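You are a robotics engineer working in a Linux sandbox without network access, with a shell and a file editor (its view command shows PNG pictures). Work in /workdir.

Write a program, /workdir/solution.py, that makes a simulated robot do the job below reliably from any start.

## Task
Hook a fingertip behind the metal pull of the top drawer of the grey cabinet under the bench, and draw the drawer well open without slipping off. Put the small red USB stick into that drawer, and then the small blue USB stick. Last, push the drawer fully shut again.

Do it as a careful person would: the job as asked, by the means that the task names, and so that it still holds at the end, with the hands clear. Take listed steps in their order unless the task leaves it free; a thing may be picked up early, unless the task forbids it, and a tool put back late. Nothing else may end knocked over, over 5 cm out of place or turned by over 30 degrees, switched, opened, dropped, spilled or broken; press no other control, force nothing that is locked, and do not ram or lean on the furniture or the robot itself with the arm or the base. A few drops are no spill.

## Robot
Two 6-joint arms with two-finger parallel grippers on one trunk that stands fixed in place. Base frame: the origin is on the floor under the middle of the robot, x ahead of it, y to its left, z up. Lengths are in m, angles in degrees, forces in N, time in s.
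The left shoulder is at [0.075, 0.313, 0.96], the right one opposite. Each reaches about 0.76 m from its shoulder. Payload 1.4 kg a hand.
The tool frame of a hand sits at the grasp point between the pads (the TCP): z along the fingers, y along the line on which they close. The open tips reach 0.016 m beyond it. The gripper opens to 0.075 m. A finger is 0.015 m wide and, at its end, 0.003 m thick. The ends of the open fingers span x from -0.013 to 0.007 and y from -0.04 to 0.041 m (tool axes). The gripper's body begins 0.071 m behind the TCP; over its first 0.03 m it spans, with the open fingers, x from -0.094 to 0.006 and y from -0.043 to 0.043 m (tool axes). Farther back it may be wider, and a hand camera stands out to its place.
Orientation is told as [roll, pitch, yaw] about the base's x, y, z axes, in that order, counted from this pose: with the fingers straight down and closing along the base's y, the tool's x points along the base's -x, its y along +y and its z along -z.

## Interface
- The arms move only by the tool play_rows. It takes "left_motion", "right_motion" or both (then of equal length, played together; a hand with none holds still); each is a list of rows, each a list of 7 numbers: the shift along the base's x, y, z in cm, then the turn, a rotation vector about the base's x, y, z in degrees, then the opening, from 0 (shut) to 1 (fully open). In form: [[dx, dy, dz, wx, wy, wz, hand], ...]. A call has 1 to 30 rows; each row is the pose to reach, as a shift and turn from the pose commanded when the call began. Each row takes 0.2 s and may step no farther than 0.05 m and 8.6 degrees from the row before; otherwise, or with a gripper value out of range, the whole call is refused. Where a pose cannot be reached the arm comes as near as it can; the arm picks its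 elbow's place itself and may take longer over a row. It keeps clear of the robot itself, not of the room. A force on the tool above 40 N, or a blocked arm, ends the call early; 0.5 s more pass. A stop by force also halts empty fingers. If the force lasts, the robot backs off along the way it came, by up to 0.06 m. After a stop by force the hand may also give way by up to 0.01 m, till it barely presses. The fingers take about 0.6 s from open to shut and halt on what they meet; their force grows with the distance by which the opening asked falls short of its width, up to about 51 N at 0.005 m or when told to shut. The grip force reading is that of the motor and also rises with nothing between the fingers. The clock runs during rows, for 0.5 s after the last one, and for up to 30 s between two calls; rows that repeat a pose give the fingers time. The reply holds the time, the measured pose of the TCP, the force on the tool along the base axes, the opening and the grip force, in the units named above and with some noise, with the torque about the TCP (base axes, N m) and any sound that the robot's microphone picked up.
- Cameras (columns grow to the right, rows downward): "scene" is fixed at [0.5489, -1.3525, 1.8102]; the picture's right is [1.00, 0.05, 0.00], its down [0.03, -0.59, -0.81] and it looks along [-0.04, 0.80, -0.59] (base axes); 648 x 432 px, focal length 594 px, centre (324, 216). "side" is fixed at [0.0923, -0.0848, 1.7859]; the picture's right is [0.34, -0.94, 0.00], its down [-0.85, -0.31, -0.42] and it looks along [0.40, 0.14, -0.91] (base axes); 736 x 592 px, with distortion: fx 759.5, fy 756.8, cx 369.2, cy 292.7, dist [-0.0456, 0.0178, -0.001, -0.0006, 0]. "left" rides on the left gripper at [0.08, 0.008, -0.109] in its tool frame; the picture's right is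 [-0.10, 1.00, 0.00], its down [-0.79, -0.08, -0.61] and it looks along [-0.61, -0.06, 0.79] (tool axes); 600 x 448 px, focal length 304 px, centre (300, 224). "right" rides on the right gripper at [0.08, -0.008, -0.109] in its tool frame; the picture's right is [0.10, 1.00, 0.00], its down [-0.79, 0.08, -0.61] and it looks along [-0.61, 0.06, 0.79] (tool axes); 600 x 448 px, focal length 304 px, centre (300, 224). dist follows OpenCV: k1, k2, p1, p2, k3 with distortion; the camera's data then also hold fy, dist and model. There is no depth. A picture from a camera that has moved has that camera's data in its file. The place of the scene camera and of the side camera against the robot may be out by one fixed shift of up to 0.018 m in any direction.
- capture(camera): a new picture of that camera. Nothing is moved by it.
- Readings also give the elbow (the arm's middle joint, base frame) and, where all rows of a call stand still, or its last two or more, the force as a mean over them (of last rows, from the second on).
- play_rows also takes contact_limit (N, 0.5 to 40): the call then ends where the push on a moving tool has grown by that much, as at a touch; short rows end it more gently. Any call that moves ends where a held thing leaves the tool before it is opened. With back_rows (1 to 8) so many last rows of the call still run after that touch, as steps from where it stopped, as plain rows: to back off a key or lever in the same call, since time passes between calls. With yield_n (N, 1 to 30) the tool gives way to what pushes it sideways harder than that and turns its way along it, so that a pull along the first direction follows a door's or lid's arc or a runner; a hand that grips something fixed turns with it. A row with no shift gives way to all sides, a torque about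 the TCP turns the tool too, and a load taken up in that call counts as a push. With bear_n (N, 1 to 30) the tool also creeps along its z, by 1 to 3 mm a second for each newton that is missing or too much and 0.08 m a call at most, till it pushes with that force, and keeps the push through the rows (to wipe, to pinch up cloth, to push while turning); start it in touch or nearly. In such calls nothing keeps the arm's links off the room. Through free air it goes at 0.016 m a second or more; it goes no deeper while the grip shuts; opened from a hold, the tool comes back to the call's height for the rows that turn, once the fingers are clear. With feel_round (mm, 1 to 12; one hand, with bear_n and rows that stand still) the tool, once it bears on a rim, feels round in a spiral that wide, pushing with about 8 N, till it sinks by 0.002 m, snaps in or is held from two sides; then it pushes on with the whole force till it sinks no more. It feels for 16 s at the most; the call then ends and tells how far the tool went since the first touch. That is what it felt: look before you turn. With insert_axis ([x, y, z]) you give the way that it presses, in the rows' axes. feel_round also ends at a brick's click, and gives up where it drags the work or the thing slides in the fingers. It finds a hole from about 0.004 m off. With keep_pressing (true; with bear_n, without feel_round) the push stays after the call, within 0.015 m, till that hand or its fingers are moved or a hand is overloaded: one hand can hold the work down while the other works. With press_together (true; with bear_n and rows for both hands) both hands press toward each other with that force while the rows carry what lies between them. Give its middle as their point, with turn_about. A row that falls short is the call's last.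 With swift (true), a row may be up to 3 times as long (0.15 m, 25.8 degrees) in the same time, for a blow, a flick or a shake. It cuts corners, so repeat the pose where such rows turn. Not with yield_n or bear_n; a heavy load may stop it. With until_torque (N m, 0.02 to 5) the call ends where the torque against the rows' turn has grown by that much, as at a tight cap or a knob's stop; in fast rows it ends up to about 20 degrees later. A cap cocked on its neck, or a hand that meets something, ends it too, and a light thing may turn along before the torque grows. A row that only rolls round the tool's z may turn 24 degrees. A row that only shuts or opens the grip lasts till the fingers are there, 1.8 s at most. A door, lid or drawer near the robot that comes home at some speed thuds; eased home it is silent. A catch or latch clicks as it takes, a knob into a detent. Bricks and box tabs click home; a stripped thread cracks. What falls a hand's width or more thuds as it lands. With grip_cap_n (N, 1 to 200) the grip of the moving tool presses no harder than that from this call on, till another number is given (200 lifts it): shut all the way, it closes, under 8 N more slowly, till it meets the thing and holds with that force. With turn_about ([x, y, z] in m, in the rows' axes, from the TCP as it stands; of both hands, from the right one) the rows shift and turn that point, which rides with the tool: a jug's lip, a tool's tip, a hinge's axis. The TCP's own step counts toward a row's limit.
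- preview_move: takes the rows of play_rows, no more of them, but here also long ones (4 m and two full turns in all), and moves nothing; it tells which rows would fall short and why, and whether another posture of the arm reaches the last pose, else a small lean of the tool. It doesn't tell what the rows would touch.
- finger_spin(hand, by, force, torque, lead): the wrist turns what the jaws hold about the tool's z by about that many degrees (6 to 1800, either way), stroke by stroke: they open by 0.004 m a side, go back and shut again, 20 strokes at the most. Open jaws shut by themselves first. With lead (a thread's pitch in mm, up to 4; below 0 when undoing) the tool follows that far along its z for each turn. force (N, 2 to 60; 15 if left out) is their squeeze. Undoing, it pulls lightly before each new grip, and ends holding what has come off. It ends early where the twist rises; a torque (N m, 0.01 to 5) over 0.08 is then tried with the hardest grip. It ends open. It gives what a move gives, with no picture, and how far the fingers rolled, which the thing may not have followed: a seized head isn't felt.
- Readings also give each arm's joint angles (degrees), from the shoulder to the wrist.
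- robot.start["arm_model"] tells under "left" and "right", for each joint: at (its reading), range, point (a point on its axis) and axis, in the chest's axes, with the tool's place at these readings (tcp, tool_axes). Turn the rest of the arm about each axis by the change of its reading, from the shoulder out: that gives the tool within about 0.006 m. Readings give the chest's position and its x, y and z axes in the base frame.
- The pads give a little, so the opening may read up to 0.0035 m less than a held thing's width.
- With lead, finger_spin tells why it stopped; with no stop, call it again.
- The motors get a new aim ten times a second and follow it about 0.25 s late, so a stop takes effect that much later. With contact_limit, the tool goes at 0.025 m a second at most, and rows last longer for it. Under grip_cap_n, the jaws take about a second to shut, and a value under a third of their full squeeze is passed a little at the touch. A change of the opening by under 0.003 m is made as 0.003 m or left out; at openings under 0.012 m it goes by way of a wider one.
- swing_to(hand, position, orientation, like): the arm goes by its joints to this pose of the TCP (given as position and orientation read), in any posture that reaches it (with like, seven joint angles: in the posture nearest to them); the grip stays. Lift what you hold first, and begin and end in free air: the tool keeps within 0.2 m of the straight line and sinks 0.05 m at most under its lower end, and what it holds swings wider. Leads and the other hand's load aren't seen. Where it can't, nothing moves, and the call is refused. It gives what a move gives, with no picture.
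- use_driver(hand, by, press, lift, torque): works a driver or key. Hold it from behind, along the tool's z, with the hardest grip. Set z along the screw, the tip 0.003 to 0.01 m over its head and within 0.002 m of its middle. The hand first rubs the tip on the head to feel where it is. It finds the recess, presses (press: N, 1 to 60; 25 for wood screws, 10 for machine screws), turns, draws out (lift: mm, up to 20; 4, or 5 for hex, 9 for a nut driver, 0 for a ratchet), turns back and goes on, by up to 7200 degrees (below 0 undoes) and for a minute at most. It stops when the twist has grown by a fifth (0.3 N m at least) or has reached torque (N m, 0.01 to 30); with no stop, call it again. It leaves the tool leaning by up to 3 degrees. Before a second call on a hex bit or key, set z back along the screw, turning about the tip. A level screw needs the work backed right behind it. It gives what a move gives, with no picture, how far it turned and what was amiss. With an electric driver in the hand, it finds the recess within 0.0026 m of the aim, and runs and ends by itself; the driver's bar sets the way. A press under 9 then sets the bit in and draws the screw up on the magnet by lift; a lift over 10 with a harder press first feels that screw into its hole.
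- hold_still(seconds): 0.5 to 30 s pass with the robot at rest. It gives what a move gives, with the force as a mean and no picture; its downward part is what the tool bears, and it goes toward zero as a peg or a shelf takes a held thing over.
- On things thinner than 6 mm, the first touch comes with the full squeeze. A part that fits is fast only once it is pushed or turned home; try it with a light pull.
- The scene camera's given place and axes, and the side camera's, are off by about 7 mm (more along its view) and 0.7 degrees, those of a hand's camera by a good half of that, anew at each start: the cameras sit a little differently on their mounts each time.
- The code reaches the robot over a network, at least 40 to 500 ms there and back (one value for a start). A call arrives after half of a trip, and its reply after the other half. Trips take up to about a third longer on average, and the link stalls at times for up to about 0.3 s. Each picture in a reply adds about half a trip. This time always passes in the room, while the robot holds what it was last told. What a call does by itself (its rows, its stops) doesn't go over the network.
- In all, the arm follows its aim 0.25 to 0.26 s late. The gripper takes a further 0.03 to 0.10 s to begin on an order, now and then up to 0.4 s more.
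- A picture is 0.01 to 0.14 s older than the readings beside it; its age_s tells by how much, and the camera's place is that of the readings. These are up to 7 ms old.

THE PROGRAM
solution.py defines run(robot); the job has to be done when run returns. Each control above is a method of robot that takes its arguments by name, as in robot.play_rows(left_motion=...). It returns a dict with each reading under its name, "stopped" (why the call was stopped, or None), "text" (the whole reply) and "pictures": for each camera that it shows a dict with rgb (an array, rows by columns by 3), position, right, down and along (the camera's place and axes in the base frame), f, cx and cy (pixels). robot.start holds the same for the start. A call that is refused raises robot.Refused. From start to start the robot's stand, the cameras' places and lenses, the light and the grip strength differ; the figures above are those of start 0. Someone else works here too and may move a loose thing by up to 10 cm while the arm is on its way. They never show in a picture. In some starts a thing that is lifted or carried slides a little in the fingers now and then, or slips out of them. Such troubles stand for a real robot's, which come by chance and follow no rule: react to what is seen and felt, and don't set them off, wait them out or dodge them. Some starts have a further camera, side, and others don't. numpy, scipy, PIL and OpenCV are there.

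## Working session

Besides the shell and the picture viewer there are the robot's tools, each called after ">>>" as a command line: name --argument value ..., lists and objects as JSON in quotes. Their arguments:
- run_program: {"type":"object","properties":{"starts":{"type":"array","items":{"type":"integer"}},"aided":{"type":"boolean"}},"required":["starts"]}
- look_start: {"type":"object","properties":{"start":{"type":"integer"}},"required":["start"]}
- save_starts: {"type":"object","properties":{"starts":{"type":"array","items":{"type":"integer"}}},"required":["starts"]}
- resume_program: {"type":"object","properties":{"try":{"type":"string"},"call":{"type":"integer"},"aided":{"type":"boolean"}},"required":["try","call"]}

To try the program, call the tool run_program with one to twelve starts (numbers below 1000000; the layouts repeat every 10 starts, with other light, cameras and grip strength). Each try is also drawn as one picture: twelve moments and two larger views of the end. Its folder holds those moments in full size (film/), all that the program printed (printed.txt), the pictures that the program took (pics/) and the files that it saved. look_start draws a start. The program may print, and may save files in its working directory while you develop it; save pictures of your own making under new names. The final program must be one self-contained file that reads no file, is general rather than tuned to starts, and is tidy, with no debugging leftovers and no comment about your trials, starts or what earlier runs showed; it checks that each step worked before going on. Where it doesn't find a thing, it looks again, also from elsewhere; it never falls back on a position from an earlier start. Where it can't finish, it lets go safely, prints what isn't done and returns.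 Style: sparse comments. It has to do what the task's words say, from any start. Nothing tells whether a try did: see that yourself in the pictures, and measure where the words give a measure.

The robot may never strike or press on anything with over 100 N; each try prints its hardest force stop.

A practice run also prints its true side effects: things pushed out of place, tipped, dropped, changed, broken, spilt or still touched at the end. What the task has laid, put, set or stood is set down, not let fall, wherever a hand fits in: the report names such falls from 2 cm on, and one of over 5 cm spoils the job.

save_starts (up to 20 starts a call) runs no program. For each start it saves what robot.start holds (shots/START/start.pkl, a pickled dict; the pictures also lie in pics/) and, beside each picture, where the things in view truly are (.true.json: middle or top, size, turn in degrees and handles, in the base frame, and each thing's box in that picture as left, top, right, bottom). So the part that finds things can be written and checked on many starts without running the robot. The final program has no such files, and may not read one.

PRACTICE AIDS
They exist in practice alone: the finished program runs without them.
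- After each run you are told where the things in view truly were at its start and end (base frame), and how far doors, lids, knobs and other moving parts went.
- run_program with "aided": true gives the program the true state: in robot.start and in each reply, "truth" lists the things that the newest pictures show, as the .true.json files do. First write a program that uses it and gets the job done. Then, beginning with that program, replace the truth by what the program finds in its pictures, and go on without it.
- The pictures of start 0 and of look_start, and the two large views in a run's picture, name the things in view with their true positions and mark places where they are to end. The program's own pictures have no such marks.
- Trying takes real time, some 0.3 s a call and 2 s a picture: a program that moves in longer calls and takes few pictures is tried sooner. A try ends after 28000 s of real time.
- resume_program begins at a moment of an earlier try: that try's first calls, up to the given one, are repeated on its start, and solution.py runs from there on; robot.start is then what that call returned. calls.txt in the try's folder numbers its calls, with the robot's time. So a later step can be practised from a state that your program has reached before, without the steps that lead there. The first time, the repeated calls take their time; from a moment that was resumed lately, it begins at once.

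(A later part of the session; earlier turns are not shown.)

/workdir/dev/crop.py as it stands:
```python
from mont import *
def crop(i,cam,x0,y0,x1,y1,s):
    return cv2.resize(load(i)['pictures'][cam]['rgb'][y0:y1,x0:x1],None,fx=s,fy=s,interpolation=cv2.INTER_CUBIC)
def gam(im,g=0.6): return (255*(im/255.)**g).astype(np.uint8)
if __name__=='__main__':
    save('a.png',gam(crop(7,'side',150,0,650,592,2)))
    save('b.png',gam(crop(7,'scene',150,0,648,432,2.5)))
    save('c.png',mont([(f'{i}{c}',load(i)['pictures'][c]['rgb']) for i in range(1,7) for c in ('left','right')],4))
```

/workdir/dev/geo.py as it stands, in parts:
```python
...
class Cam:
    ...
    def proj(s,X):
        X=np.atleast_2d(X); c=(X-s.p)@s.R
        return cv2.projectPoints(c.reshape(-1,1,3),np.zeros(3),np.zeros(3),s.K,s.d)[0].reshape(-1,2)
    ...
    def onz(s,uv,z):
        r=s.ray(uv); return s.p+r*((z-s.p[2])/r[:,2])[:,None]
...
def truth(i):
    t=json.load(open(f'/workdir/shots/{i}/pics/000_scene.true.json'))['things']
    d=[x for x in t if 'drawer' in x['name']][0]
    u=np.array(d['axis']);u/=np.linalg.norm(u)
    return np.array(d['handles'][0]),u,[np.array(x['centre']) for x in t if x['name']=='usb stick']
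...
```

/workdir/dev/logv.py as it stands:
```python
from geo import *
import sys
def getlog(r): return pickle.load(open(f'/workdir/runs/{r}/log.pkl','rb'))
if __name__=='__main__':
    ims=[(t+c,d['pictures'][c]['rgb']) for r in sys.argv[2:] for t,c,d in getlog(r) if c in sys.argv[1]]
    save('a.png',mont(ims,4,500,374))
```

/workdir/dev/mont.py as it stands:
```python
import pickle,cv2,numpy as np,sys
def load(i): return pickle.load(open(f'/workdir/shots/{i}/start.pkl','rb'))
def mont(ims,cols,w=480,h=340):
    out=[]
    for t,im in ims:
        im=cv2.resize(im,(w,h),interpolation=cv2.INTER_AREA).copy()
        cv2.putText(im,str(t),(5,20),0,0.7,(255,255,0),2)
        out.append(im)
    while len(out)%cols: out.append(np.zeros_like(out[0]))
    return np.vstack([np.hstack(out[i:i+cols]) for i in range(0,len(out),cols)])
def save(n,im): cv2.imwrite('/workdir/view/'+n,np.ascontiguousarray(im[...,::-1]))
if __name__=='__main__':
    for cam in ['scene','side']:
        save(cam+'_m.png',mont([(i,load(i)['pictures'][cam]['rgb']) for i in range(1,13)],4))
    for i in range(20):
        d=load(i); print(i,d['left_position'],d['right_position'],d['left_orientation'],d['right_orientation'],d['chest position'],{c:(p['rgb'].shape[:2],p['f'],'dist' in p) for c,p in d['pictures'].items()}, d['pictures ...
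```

View /workdir/view/a.png

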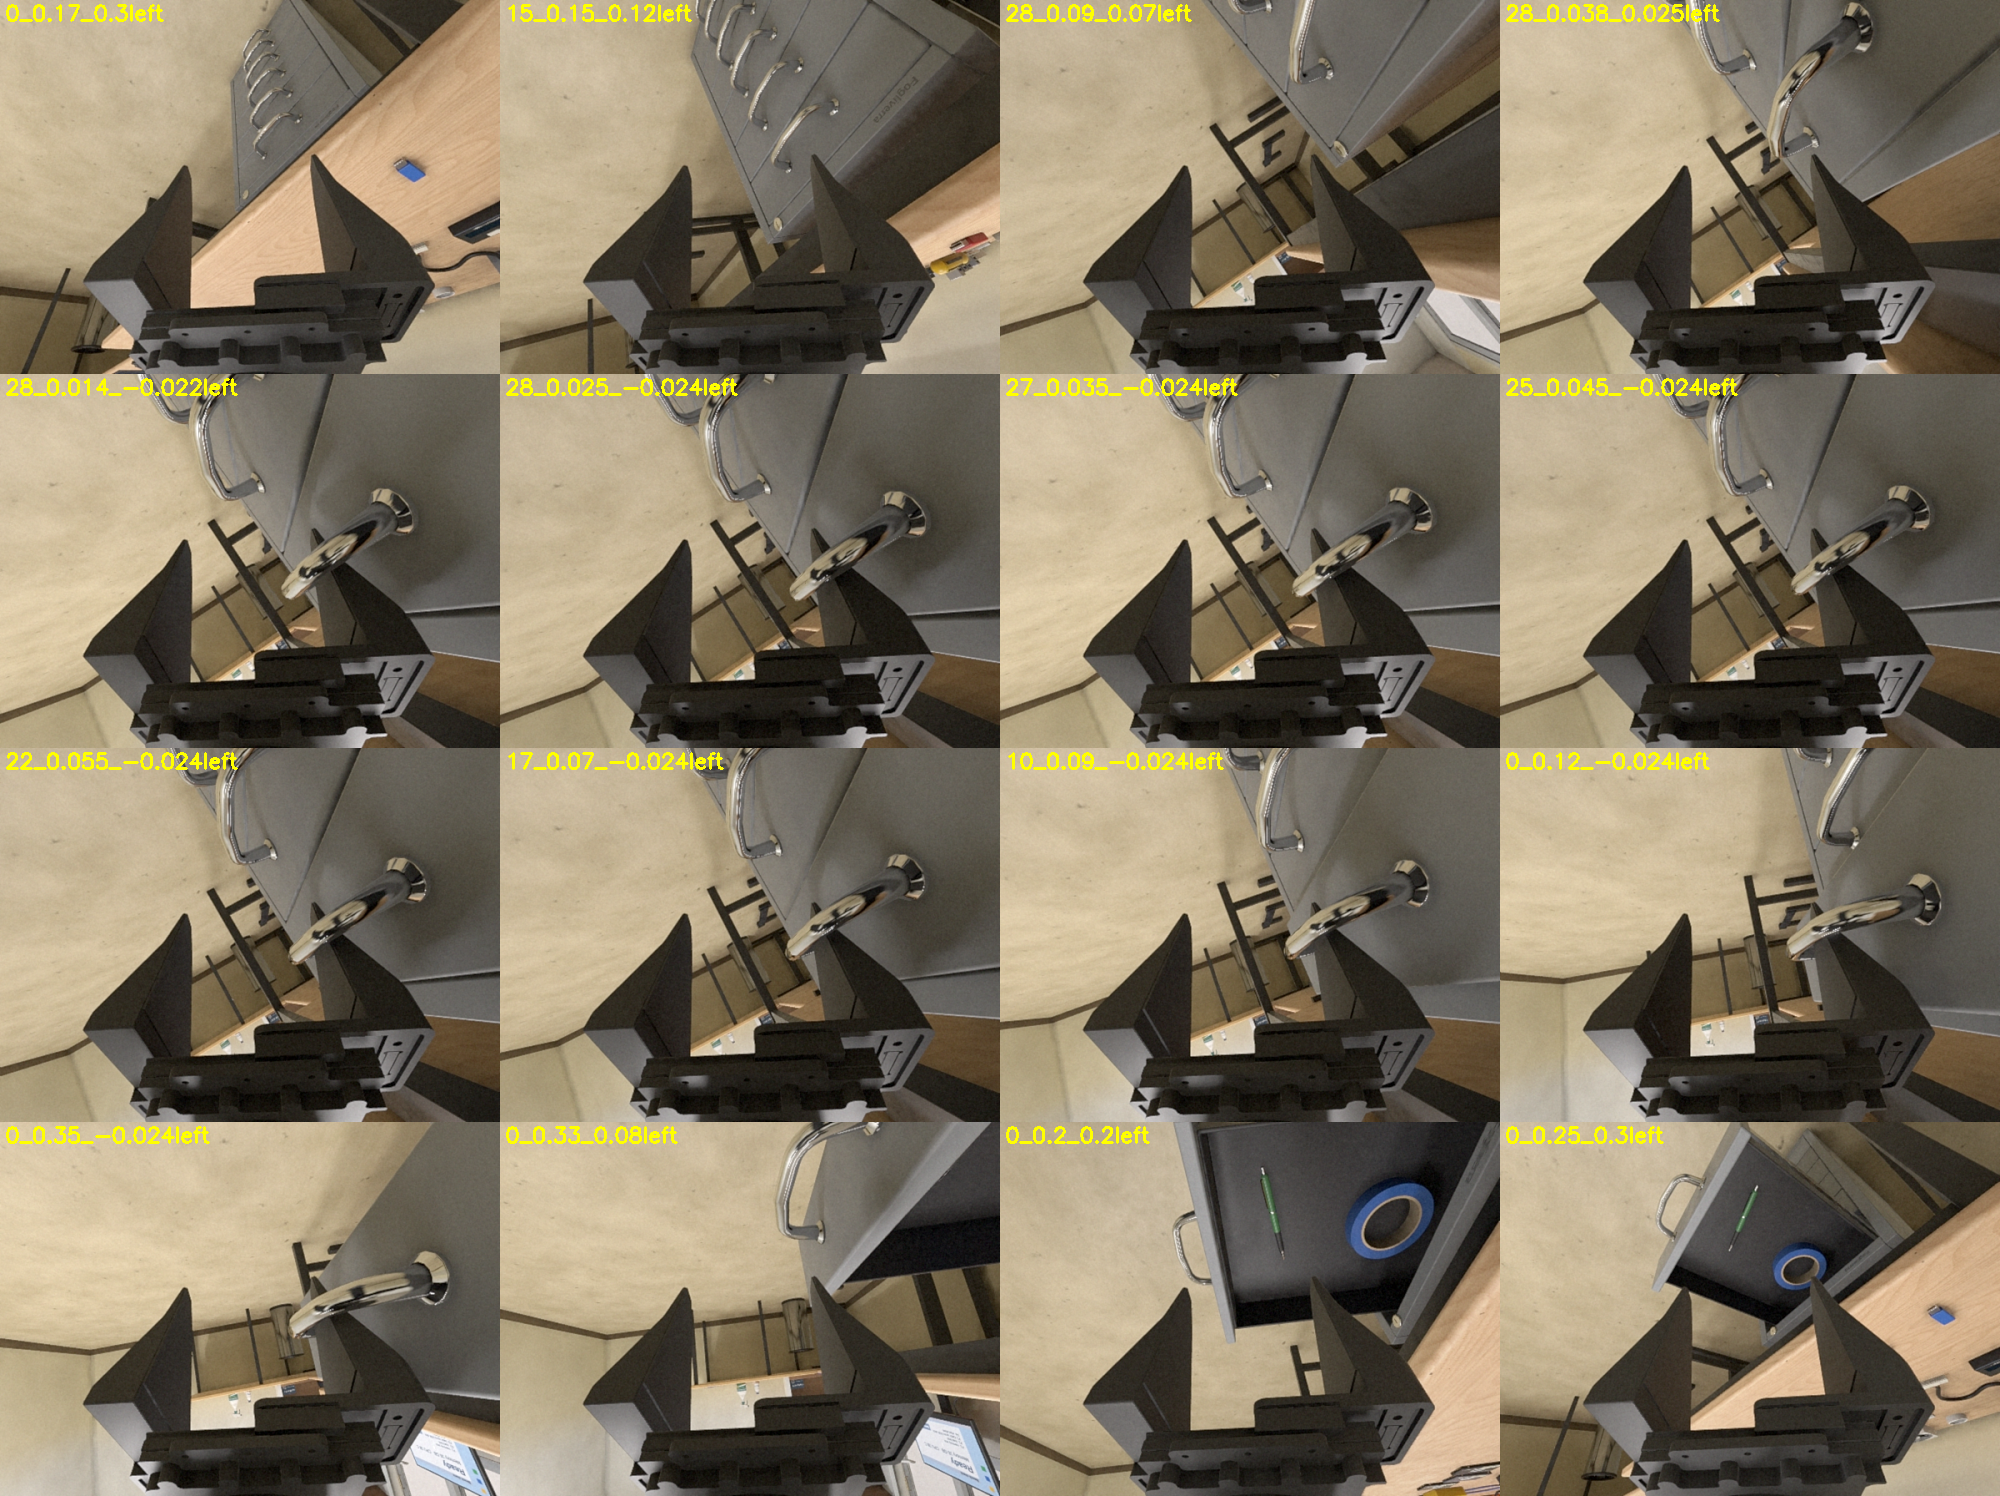

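View /workdir/view/b.png

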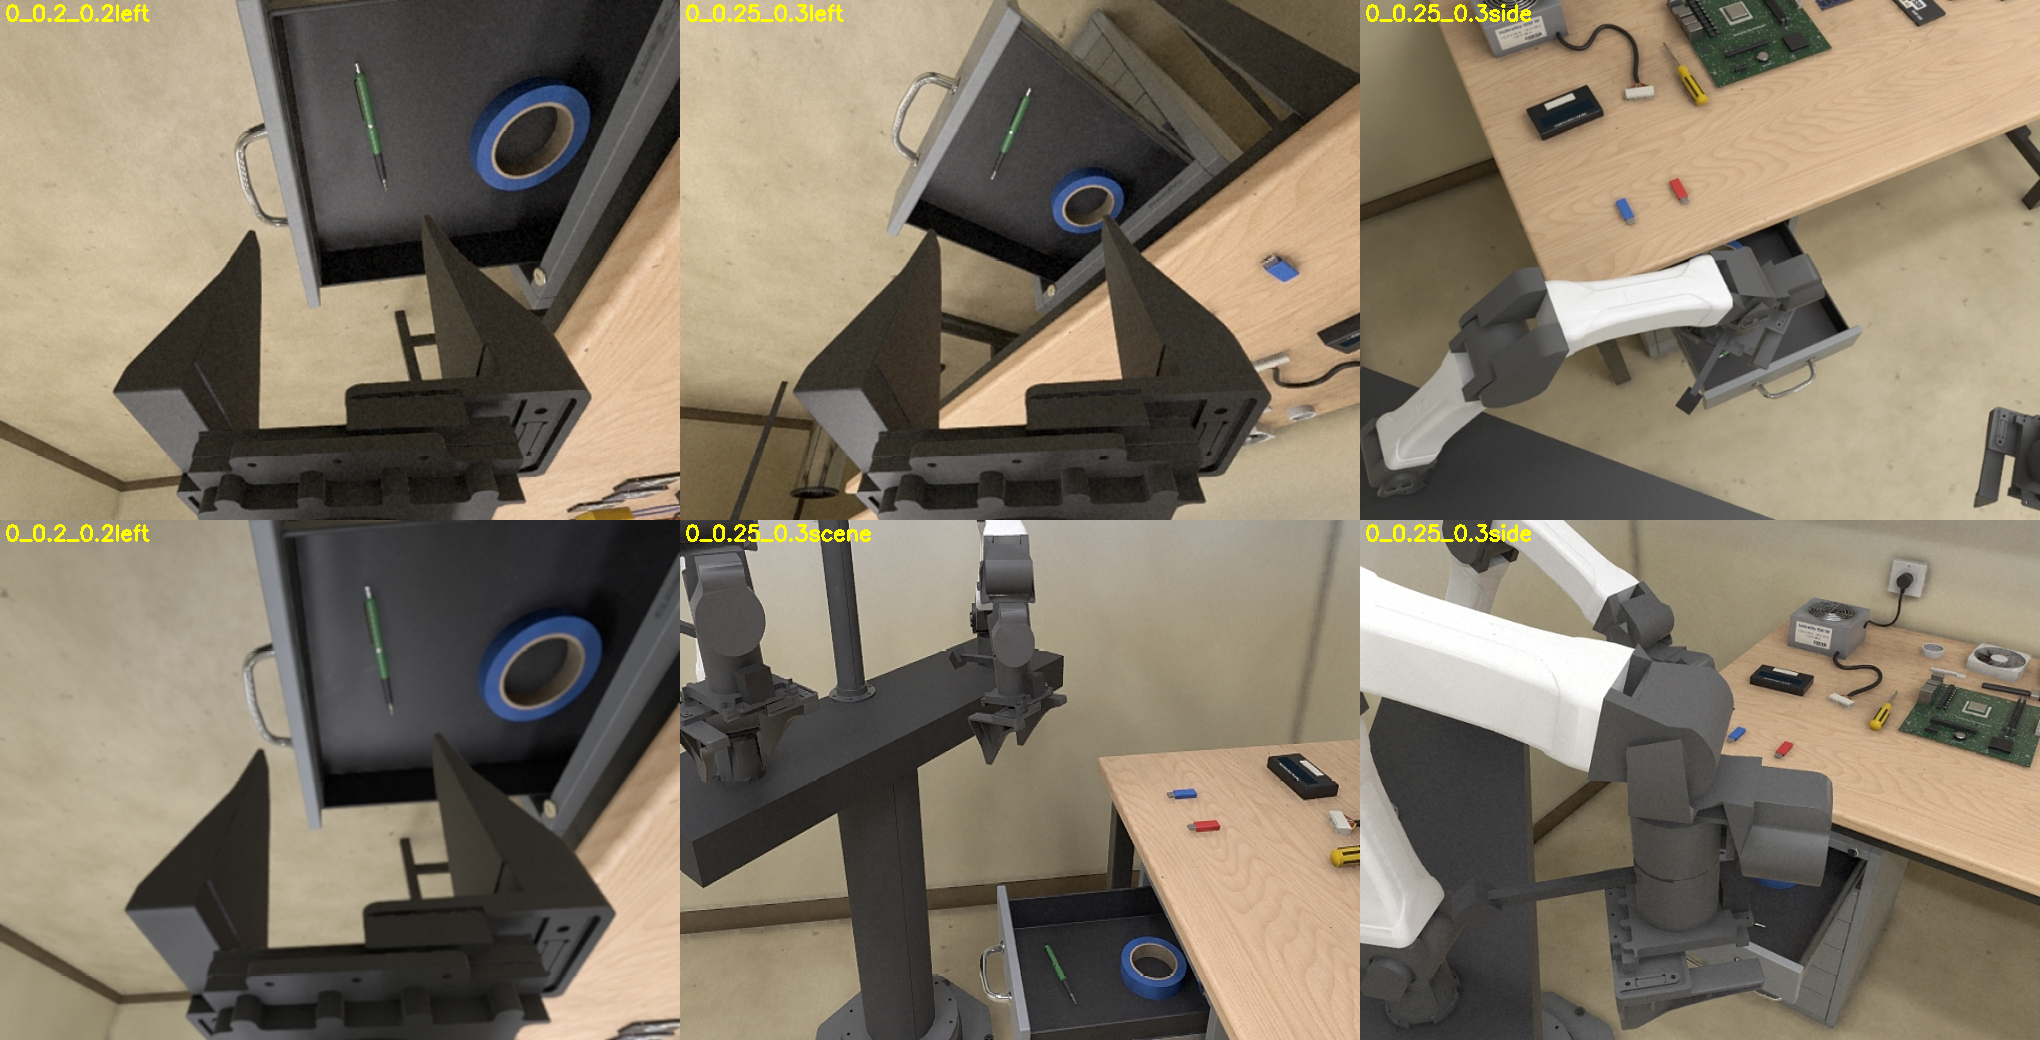

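```bash
cd /workdir/dev; cat > m8.py <<'E'
from logv import *
from crop import gam
import itertools
def drawbox(im,c,lo,hi,o=np.zeros(3),B=np.eye(3),s=1,col=(0,255,0)):
    V=np.array(list(itertools.product(*zip(lo,hi))))
    for i in range(8):
        for j in range(i):
            if bin(i^j).count('1')==1:
                X=np.linspace(V[i],V[j],20)@B.T+o
                X=X[((X-c.p)@c.R)[:,2]>.05]
                if len(X)>1:cv2.polylines(im,[((c.proj(X)+.5)*s-.5).round().astype(np.int32)],False,col,1,cv2.LINE_AA)
if __name__=='__main__':
  out=[]
  for i,cam in[(0,'scene'),(7,'scene'),(4,'side'),(11,'side')]:
    c=Cam(load(i)['pictures'][cam]);im=cv2.resize(gam(c.rgb),None,fx=1.5,fy=1.5)
    drawbox(im,c,(-.12,-.42,.83),(.125,.42,.892),s=1.5);drawbox(im,c,(-.07,-.07,0.1),(.07,.07,.83),s=1.5);drawbox(im,c,(-.1,-.03,.89),(-.04,.03,1.5),s=1.5)
    out.append((i,im))
  save('a.png',mont(out,2,972,700))
  out=[]
  for r,i,k,op in[('003_start7',7,-2,.2866),('003_start0',0,-4,.2797),('003_start0',0,-3,.2797),('003_start7',7,-4,.2866)]:
    t,cam,d=getlog(r)[k];c=Cam(d['pictures'][cam]);im=cv2.resize(gam(c.rgb),None,fx=1.5,fy=1.5)
    h,u,st=truth(i);v=np.cross([0,0,1],u);B=np.array([u,v,[0,0,1]]).T;o=h*[1,1,0]-u*.04
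    drawbox(im,c,(op-.018,-.155,.504),(op,.155,.597),o,B,1.5);drawbox(im,c,(0,-.14,.516),(op-.021,.14,.58),o,B,1.5,(255,0,0))
    out.append((i,im))
  save('b.png',mont(out,2,972,700))
E
python3 m8.py
```

```text
(no output)
```

View /workdir/view/a.png

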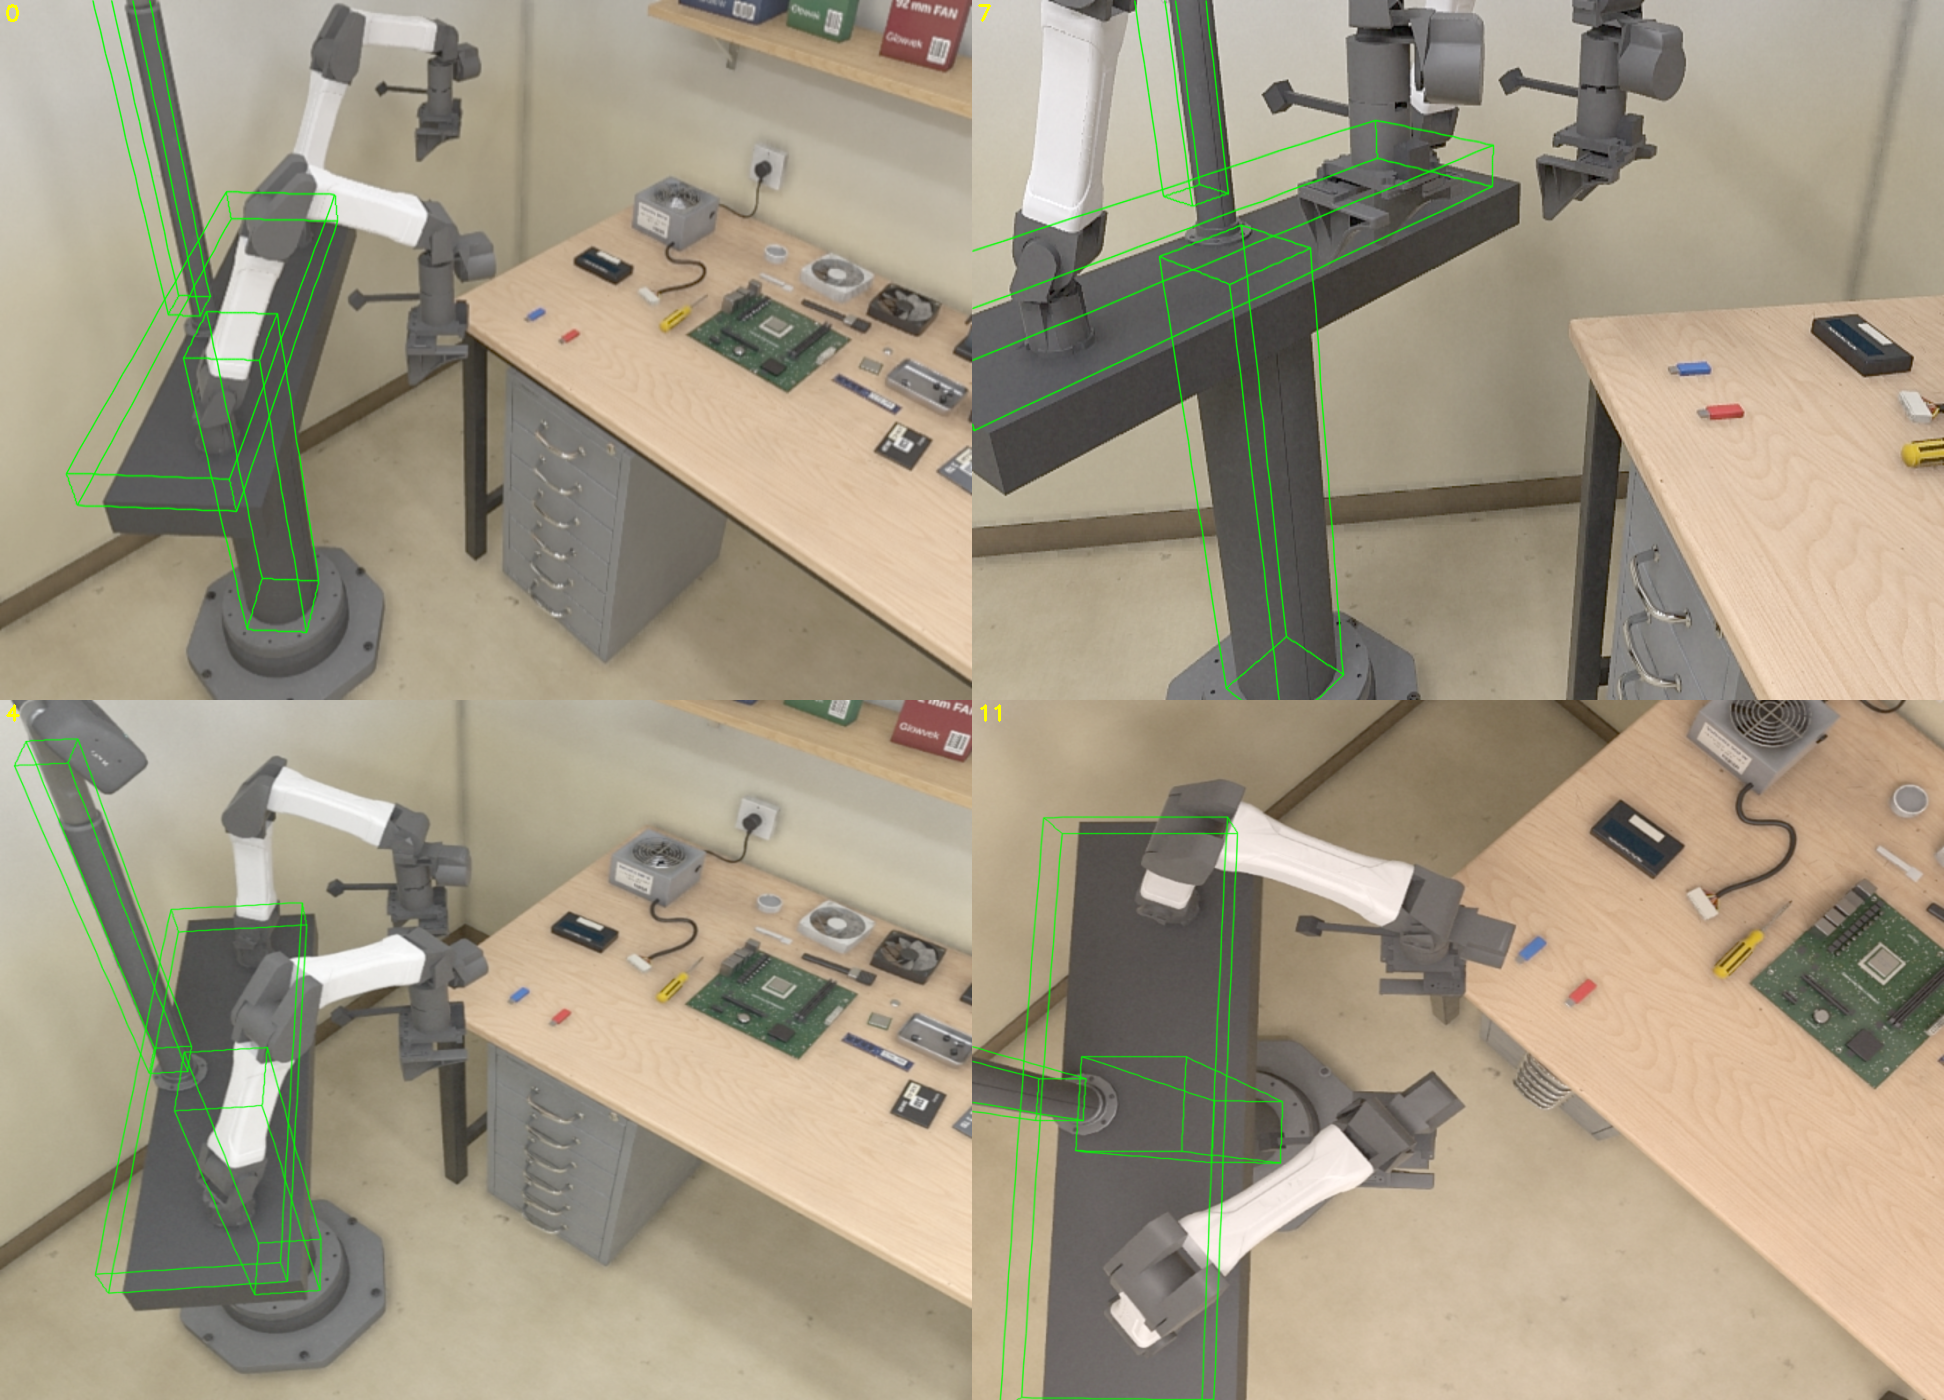

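View /workdir/view/b.png

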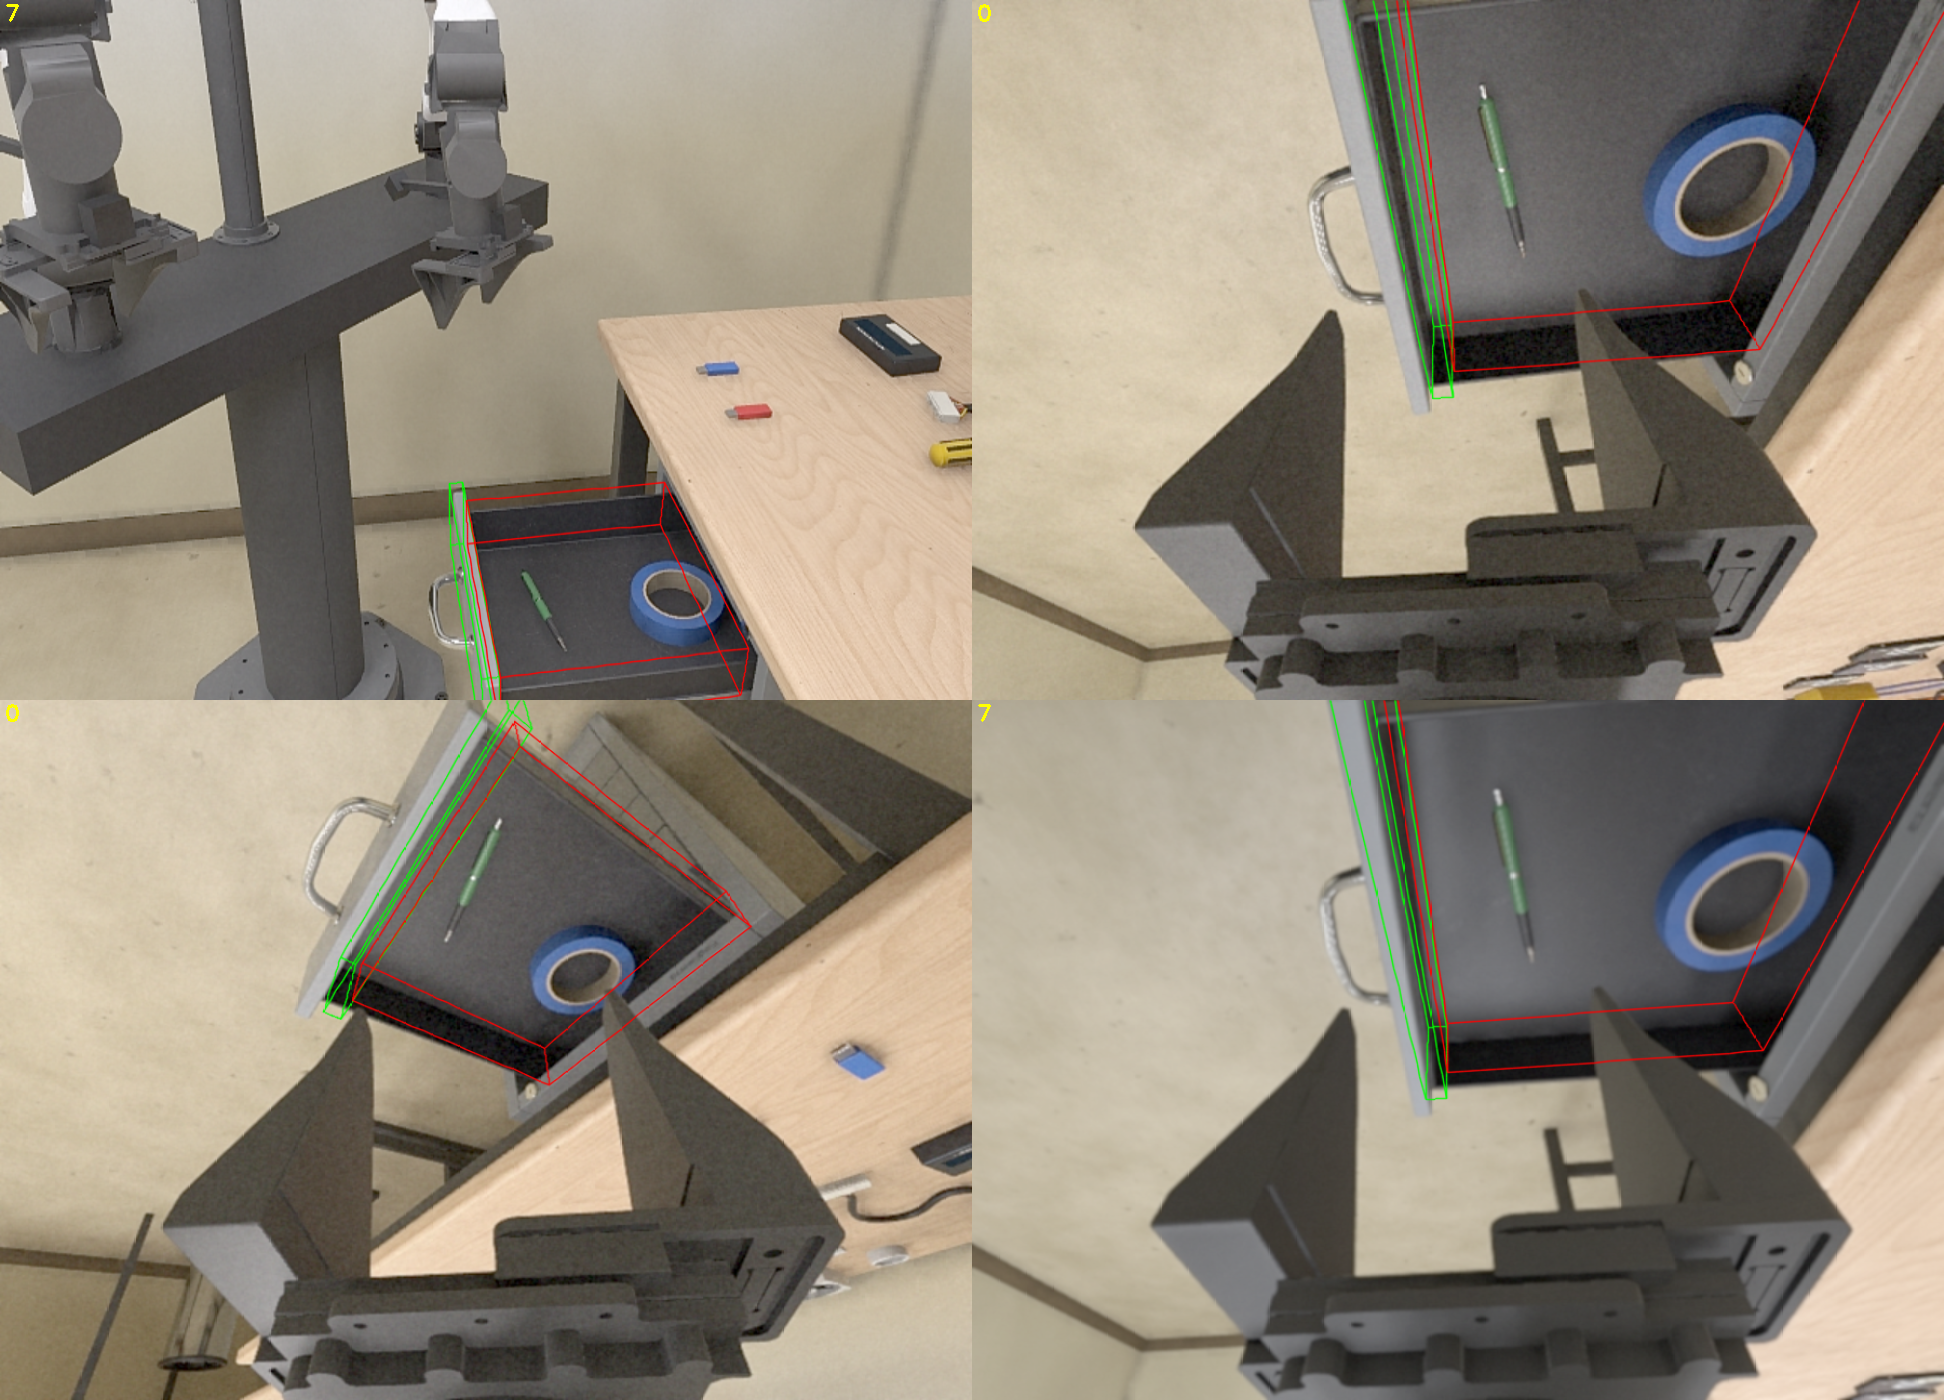

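>>> save_starts --starts '[20,21,22,23,24,25,26,27,28,29,30,31,32,33,34,35,36,37,38,39]'

```text
shots/20: start.pkl, pics/000_scene.true.json, pics/000_right.true.json, pics/000_left.true.json, pics/000_side.true.json
shots/21: start.pkl, pics/000_scene.true.json, pics/000_right.true.json, pics/000_left.true.json, pics/000_side.true.json
shots/22: start.pkl, pics/000_scene.true.json, pics/000_right.true.json, pics/000_left.true.json, pics/000_side.true.json
shots/23: start.pkl, pics/000_scene.true.json, pics/000_right.true.json, pics/000_left.true.json, pics/000_side.true.json
shots/24: start.pkl, pics/000_scene.true.json, pics/000_right.true.json, pics/000_left.true.json, pics/000_side.true.json
shots/25: start.pkl, pics/000_scene.true.json, pics/000_right.true.json, pics/000_left.true.json, pics/000_side.true.json
shots/26: start.pkl, pics/000_scene.true.json, pics/000_right.true.json, pics/000_left.true.json, pics/000_side.true.json
shots/27: start.pkl, pics/000_scene.true.json, pics/000_right.true.json, pics/000_left.true.json, pics/000_side.true.json
shots/28: start.pkl, pics/000_scene.true.json, pics/000_right.true.json, pics/000_left.true.json, pics/000_side.true.json
shots/29: start.pkl, pics/000_scene.true.json, pics/000_right.true.json, pics/000_left.true.json, pics/000_side.true.json
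shots/30: start.pkl, pics/000_scene.true.json, pics/000_right.true.json, pics/000_left.true.json, pics/000_side.true.json
shots/31: start.pkl, pics/000_scene.true.json, pics/000_right.true.json, pics/000_left.true.json, pics/000_side.true.json
shots/32: start.pkl, pics/000_scene.true.json, pics/000_right.true.json, pics/000_left.true.json, pics/000_side.true.json
shots/33: start.pkl, pics/000_scene.true.json, pics/000_right.true.json, pics/000_left.true.json, pics/000_side.true.json
shots/34: start.pkl, pics/000_scene.true.json, pics/000_right.true.json, pics/000_left.true.json, pics/000_side.true.json
shots/35: start.pkl, pics/000_scene.true.json, pics/000_right.true.json, pics/000_left.true.json, pics/000_side.true.json
shots/36: start.pkl, pics/000_scene.true.json, pics/000_right.true.json, pics/000_left.true.json, pics/000_side.true.json
shots/37: start.pkl, pics/000_scene.true.json, pics/000_right.true.json, pics/000_left.true.json, pics/000_side.true.json
shots/38: start.pkl, pics/000_scene.true.json, pics/000_right.true.json, pics/000_left.true.json, pics/000_side.true.json
shots/39: start.pkl, pics/000_scene.true.json, pics/000_right.true.json, pics/000_left.true.json, pics/000_side.true.json
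```

>>> save_starts --starts '[40,41,42,43,44,45,46,47,48,49,50,51,52,53,54,55,56,57,58,59]'

```text
shots/40: start.pkl, pics/000_scene.true.json, pics/000_right.true.json, pics/000_left.true.json, pics/000_side.true.json
shots/41: start.pkl, pics/000_scene.true.json, pics/000_right.true.json, pics/000_left.true.json, pics/000_side.true.json
shots/42: start.pkl, pics/000_scene.true.json, pics/000_right.true.json, pics/000_left.true.json, pics/000_side.true.json
shots/43: start.pkl, pics/000_scene.true.json, pics/000_right.true.json, pics/000_left.true.json, pics/000_side.true.json
shots/44: start.pkl, pics/000_scene.true.json, pics/000_right.true.json, pics/000_left.true.json, pics/000_side.true.json
shots/45: start.pkl, pics/000_scene.true.json, pics/000_right.true.json, pics/000_left.true.json, pics/000_side.true.json
shots/46: start.pkl, pics/000_scene.true.json, pics/000_right.true.json, pics/000_left.true.json, pics/000_side.true.json
shots/47: start.pkl, pics/000_scene.true.json, pics/000_right.true.json, pics/000_left.true.json, pics/000_side.true.json
shots/48: start.pkl, pics/000_scene.true.json, pics/000_right.true.json, pics/000_left.true.json, pics/000_side.true.json
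shots/49: start.pkl, pics/000_scene.true.json, pics/000_right.true.json, pics/000_left.true.json, pics/000_side.true.json
shots/50: start.pkl, pics/000_scene.true.json, pics/000_right.true.json, pics/000_left.true.json, pics/000_side.true.json
shots/51: start.pkl, pics/000_scene.true.json, pics/000_right.true.json, pics/000_left.true.json, pics/000_side.true.json
shots/52: start.pkl, pics/000_scene.true.json, pics/000_right.true.json, pics/000_left.true.json, pics/000_side.true.json
shots/53: start.pkl, pics/000_scene.true.json, pics/000_right.true.json, pics/000_left.true.json, pics/000_side.true.json
shots/54: start.pkl, pics/000_scene.true.json, pics/000_right.true.json, pics/000_left.true.json, pics/000_side.true.json
shots/55: start.pkl, pics/000_scene.true.json, pics/000_right.true.json, pics/000_left.true.json, pics/000_side.true.json
shots/56: start.pkl, pics/000_scene.true.json, pics/000_right.true.json, pics/000_left.true.json, pics/000_side.true.json
shots/57: start.pkl, pics/000_scene.true.json, pics/000_right.true.json, pics/000_left.true.json, pics/000_side.true.json
shots/58: start.pkl, pics/000_scene.true.json, pics/000_right.true.json, pics/000_left.true.json, pics/000_side.true.json
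shots/59: start.pkl, pics/000_scene.true.json, pics/000_right.true.json, pics/000_left.true.json, pics/000_side.true.json
```

>>> save_starts --starts '[60,61,62,63,64,65,66,67,68,69,70,71,72,73,74,75,76,77,78,79]'

```text
shots/60: start.pkl, pics/000_scene.true.json, pics/000_right.true.json, pics/000_left.true.json, pics/000_side.true.json
shots/61: start.pkl, pics/000_scene.true.json, pics/000_right.true.json, pics/000_left.true.json, pics/000_side.true.json
shots/62: start.pkl, pics/000_scene.true.json, pics/000_right.true.json, pics/000_left.true.json, pics/000_side.true.json
shots/63: start.pkl, pics/000_scene.true.json, pics/000_right.true.json, pics/000_left.true.json, pics/000_side.true.json
shots/64: start.pkl, pics/000_scene.true.json, pics/000_right.true.json, pics/000_left.true.json, pics/000_side.true.json
shots/65: start.pkl, pics/000_scene.true.json, pics/000_right.true.json, pics/000_left.true.json, pics/000_side.true.json
shots/66: start.pkl, pics/000_scene.true.json, pics/000_right.true.json, pics/000_left.true.json, pics/000_side.true.json
shots/67: start.pkl, pics/000_scene.true.json, pics/000_right.true.json, pics/000_left.true.json, pics/000_side.true.json
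shots/68: start.pkl, pics/000_scene.true.json, pics/000_right.true.json, pics/000_left.true.json, pics/000_side.true.json
shots/69: start.pkl, pics/000_scene.true.json, pics/000_right.true.json, pics/000_left.true.json, pics/000_side.true.json
shots/70: start.pkl, pics/000_scene.true.json, pics/000_right.true.json, pics/000_left.true.json, pics/000_side.true.json
shots/71: start.pkl, pics/000_scene.true.json, pics/000_right.true.json, pics/000_left.true.json, pics/000_side.true.json
shots/72: start.pkl, pics/000_scene.true.json, pics/000_right.true.json, pics/000_left.true.json, pics/000_side.true.json
shots/73: start.pkl, pics/000_scene.true.json, pics/000_right.true.json, pics/000_left.true.json, pics/000_side.true.json
shots/74: start.pkl, pics/000_scene.true.json, pics/000_right.true.json, pics/000_left.true.json, pics/000_side.true.json
shots/75: start.pkl, pics/000_scene.true.json, pics/000_right.true.json, pics/000_left.true.json, pics/000_side.true.json
shots/76: start.pkl, pics/000_scene.true.json, pics/000_right.true.json, pics/000_left.true.json, pics/000_side.true.json
shots/77: start.pkl, pics/000_scene.true.json, pics/000_right.true.json, pics/000_left.true.json, pics/000_side.true.json
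shots/78: start.pkl, pics/000_scene.true.json, pics/000_right.true.json, pics/000_left.true.json, pics/000_side.true.json
shots/79: start.pkl, pics/000_scene.true.json, pics/000_right.true.json, pics/000_left.true.json, pics/000_side.true.json
```

```bash
cd /workdir/dev; cat > m9.py <<'E'
from geo import *
save('a.png',mont([(i,load(i)['pictures']['scene']['rgb']) for i in range(20,50)],6,340,226))
save('b.png',mont([(i,load(i)['pictures']['scene']['rgb']) for i in range(50,80)],6,340,226))
from collections import Counter
print(Counter(str((truth(i)[0].round(2),np.round(truth(i)[2],2).tolist())) for i in range(80)), [i for i in range(80) if 'side' not in load(i)['pictures']])
c=Cam(load(7)['pictures']['scene']);print(c.onz([(547/1.5,182/1.62),(18/1.5,430/1.62)],.85))
c=Cam(load(0)['pictures']['scene']);print(c.onz([(104/1.5,500/1.62),(262/1.5,505/1.62),(357/1.5,215/1.62)],.85))
c=Cam(load(11)['pictures']['side']);print(c.onz([(108/1.3207,122/1.1824),(288/1.3207,122/1.1824)],.85))
E
python3 m9.py
```

```text
Counter({'(array([0.62, 0.05, 0.55]), [[0.65, 0.15, 0.74], [0.58, 0.22, 0.74]])': 32, '(array([0.58, 0.08, 0.55]), [[0.61, 0.19, 0.74], [0.54, 0.26, 0.74]])': 24, '(array([ 0.44, -0.16,  0.55]), [[0.54, -0.19, 0.74], [0.61, -0.12, 0.74]])': 24}) []
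[[ 0.18364496  0.40880416  0.85      ]
 [ 0.17258239 -0.42457212  0.85      ]]
[[-0.06907413 -0.42906978  0.85      ]
 [ 0.1701544  -0.42726616  0.85      ]
 [ 0.17467697  0.4083029   0.85      ]]
[[-0.08708124  0.42944396  0.85      ]
 [ 0.16036253  0.42905234  0.85      ]]
```

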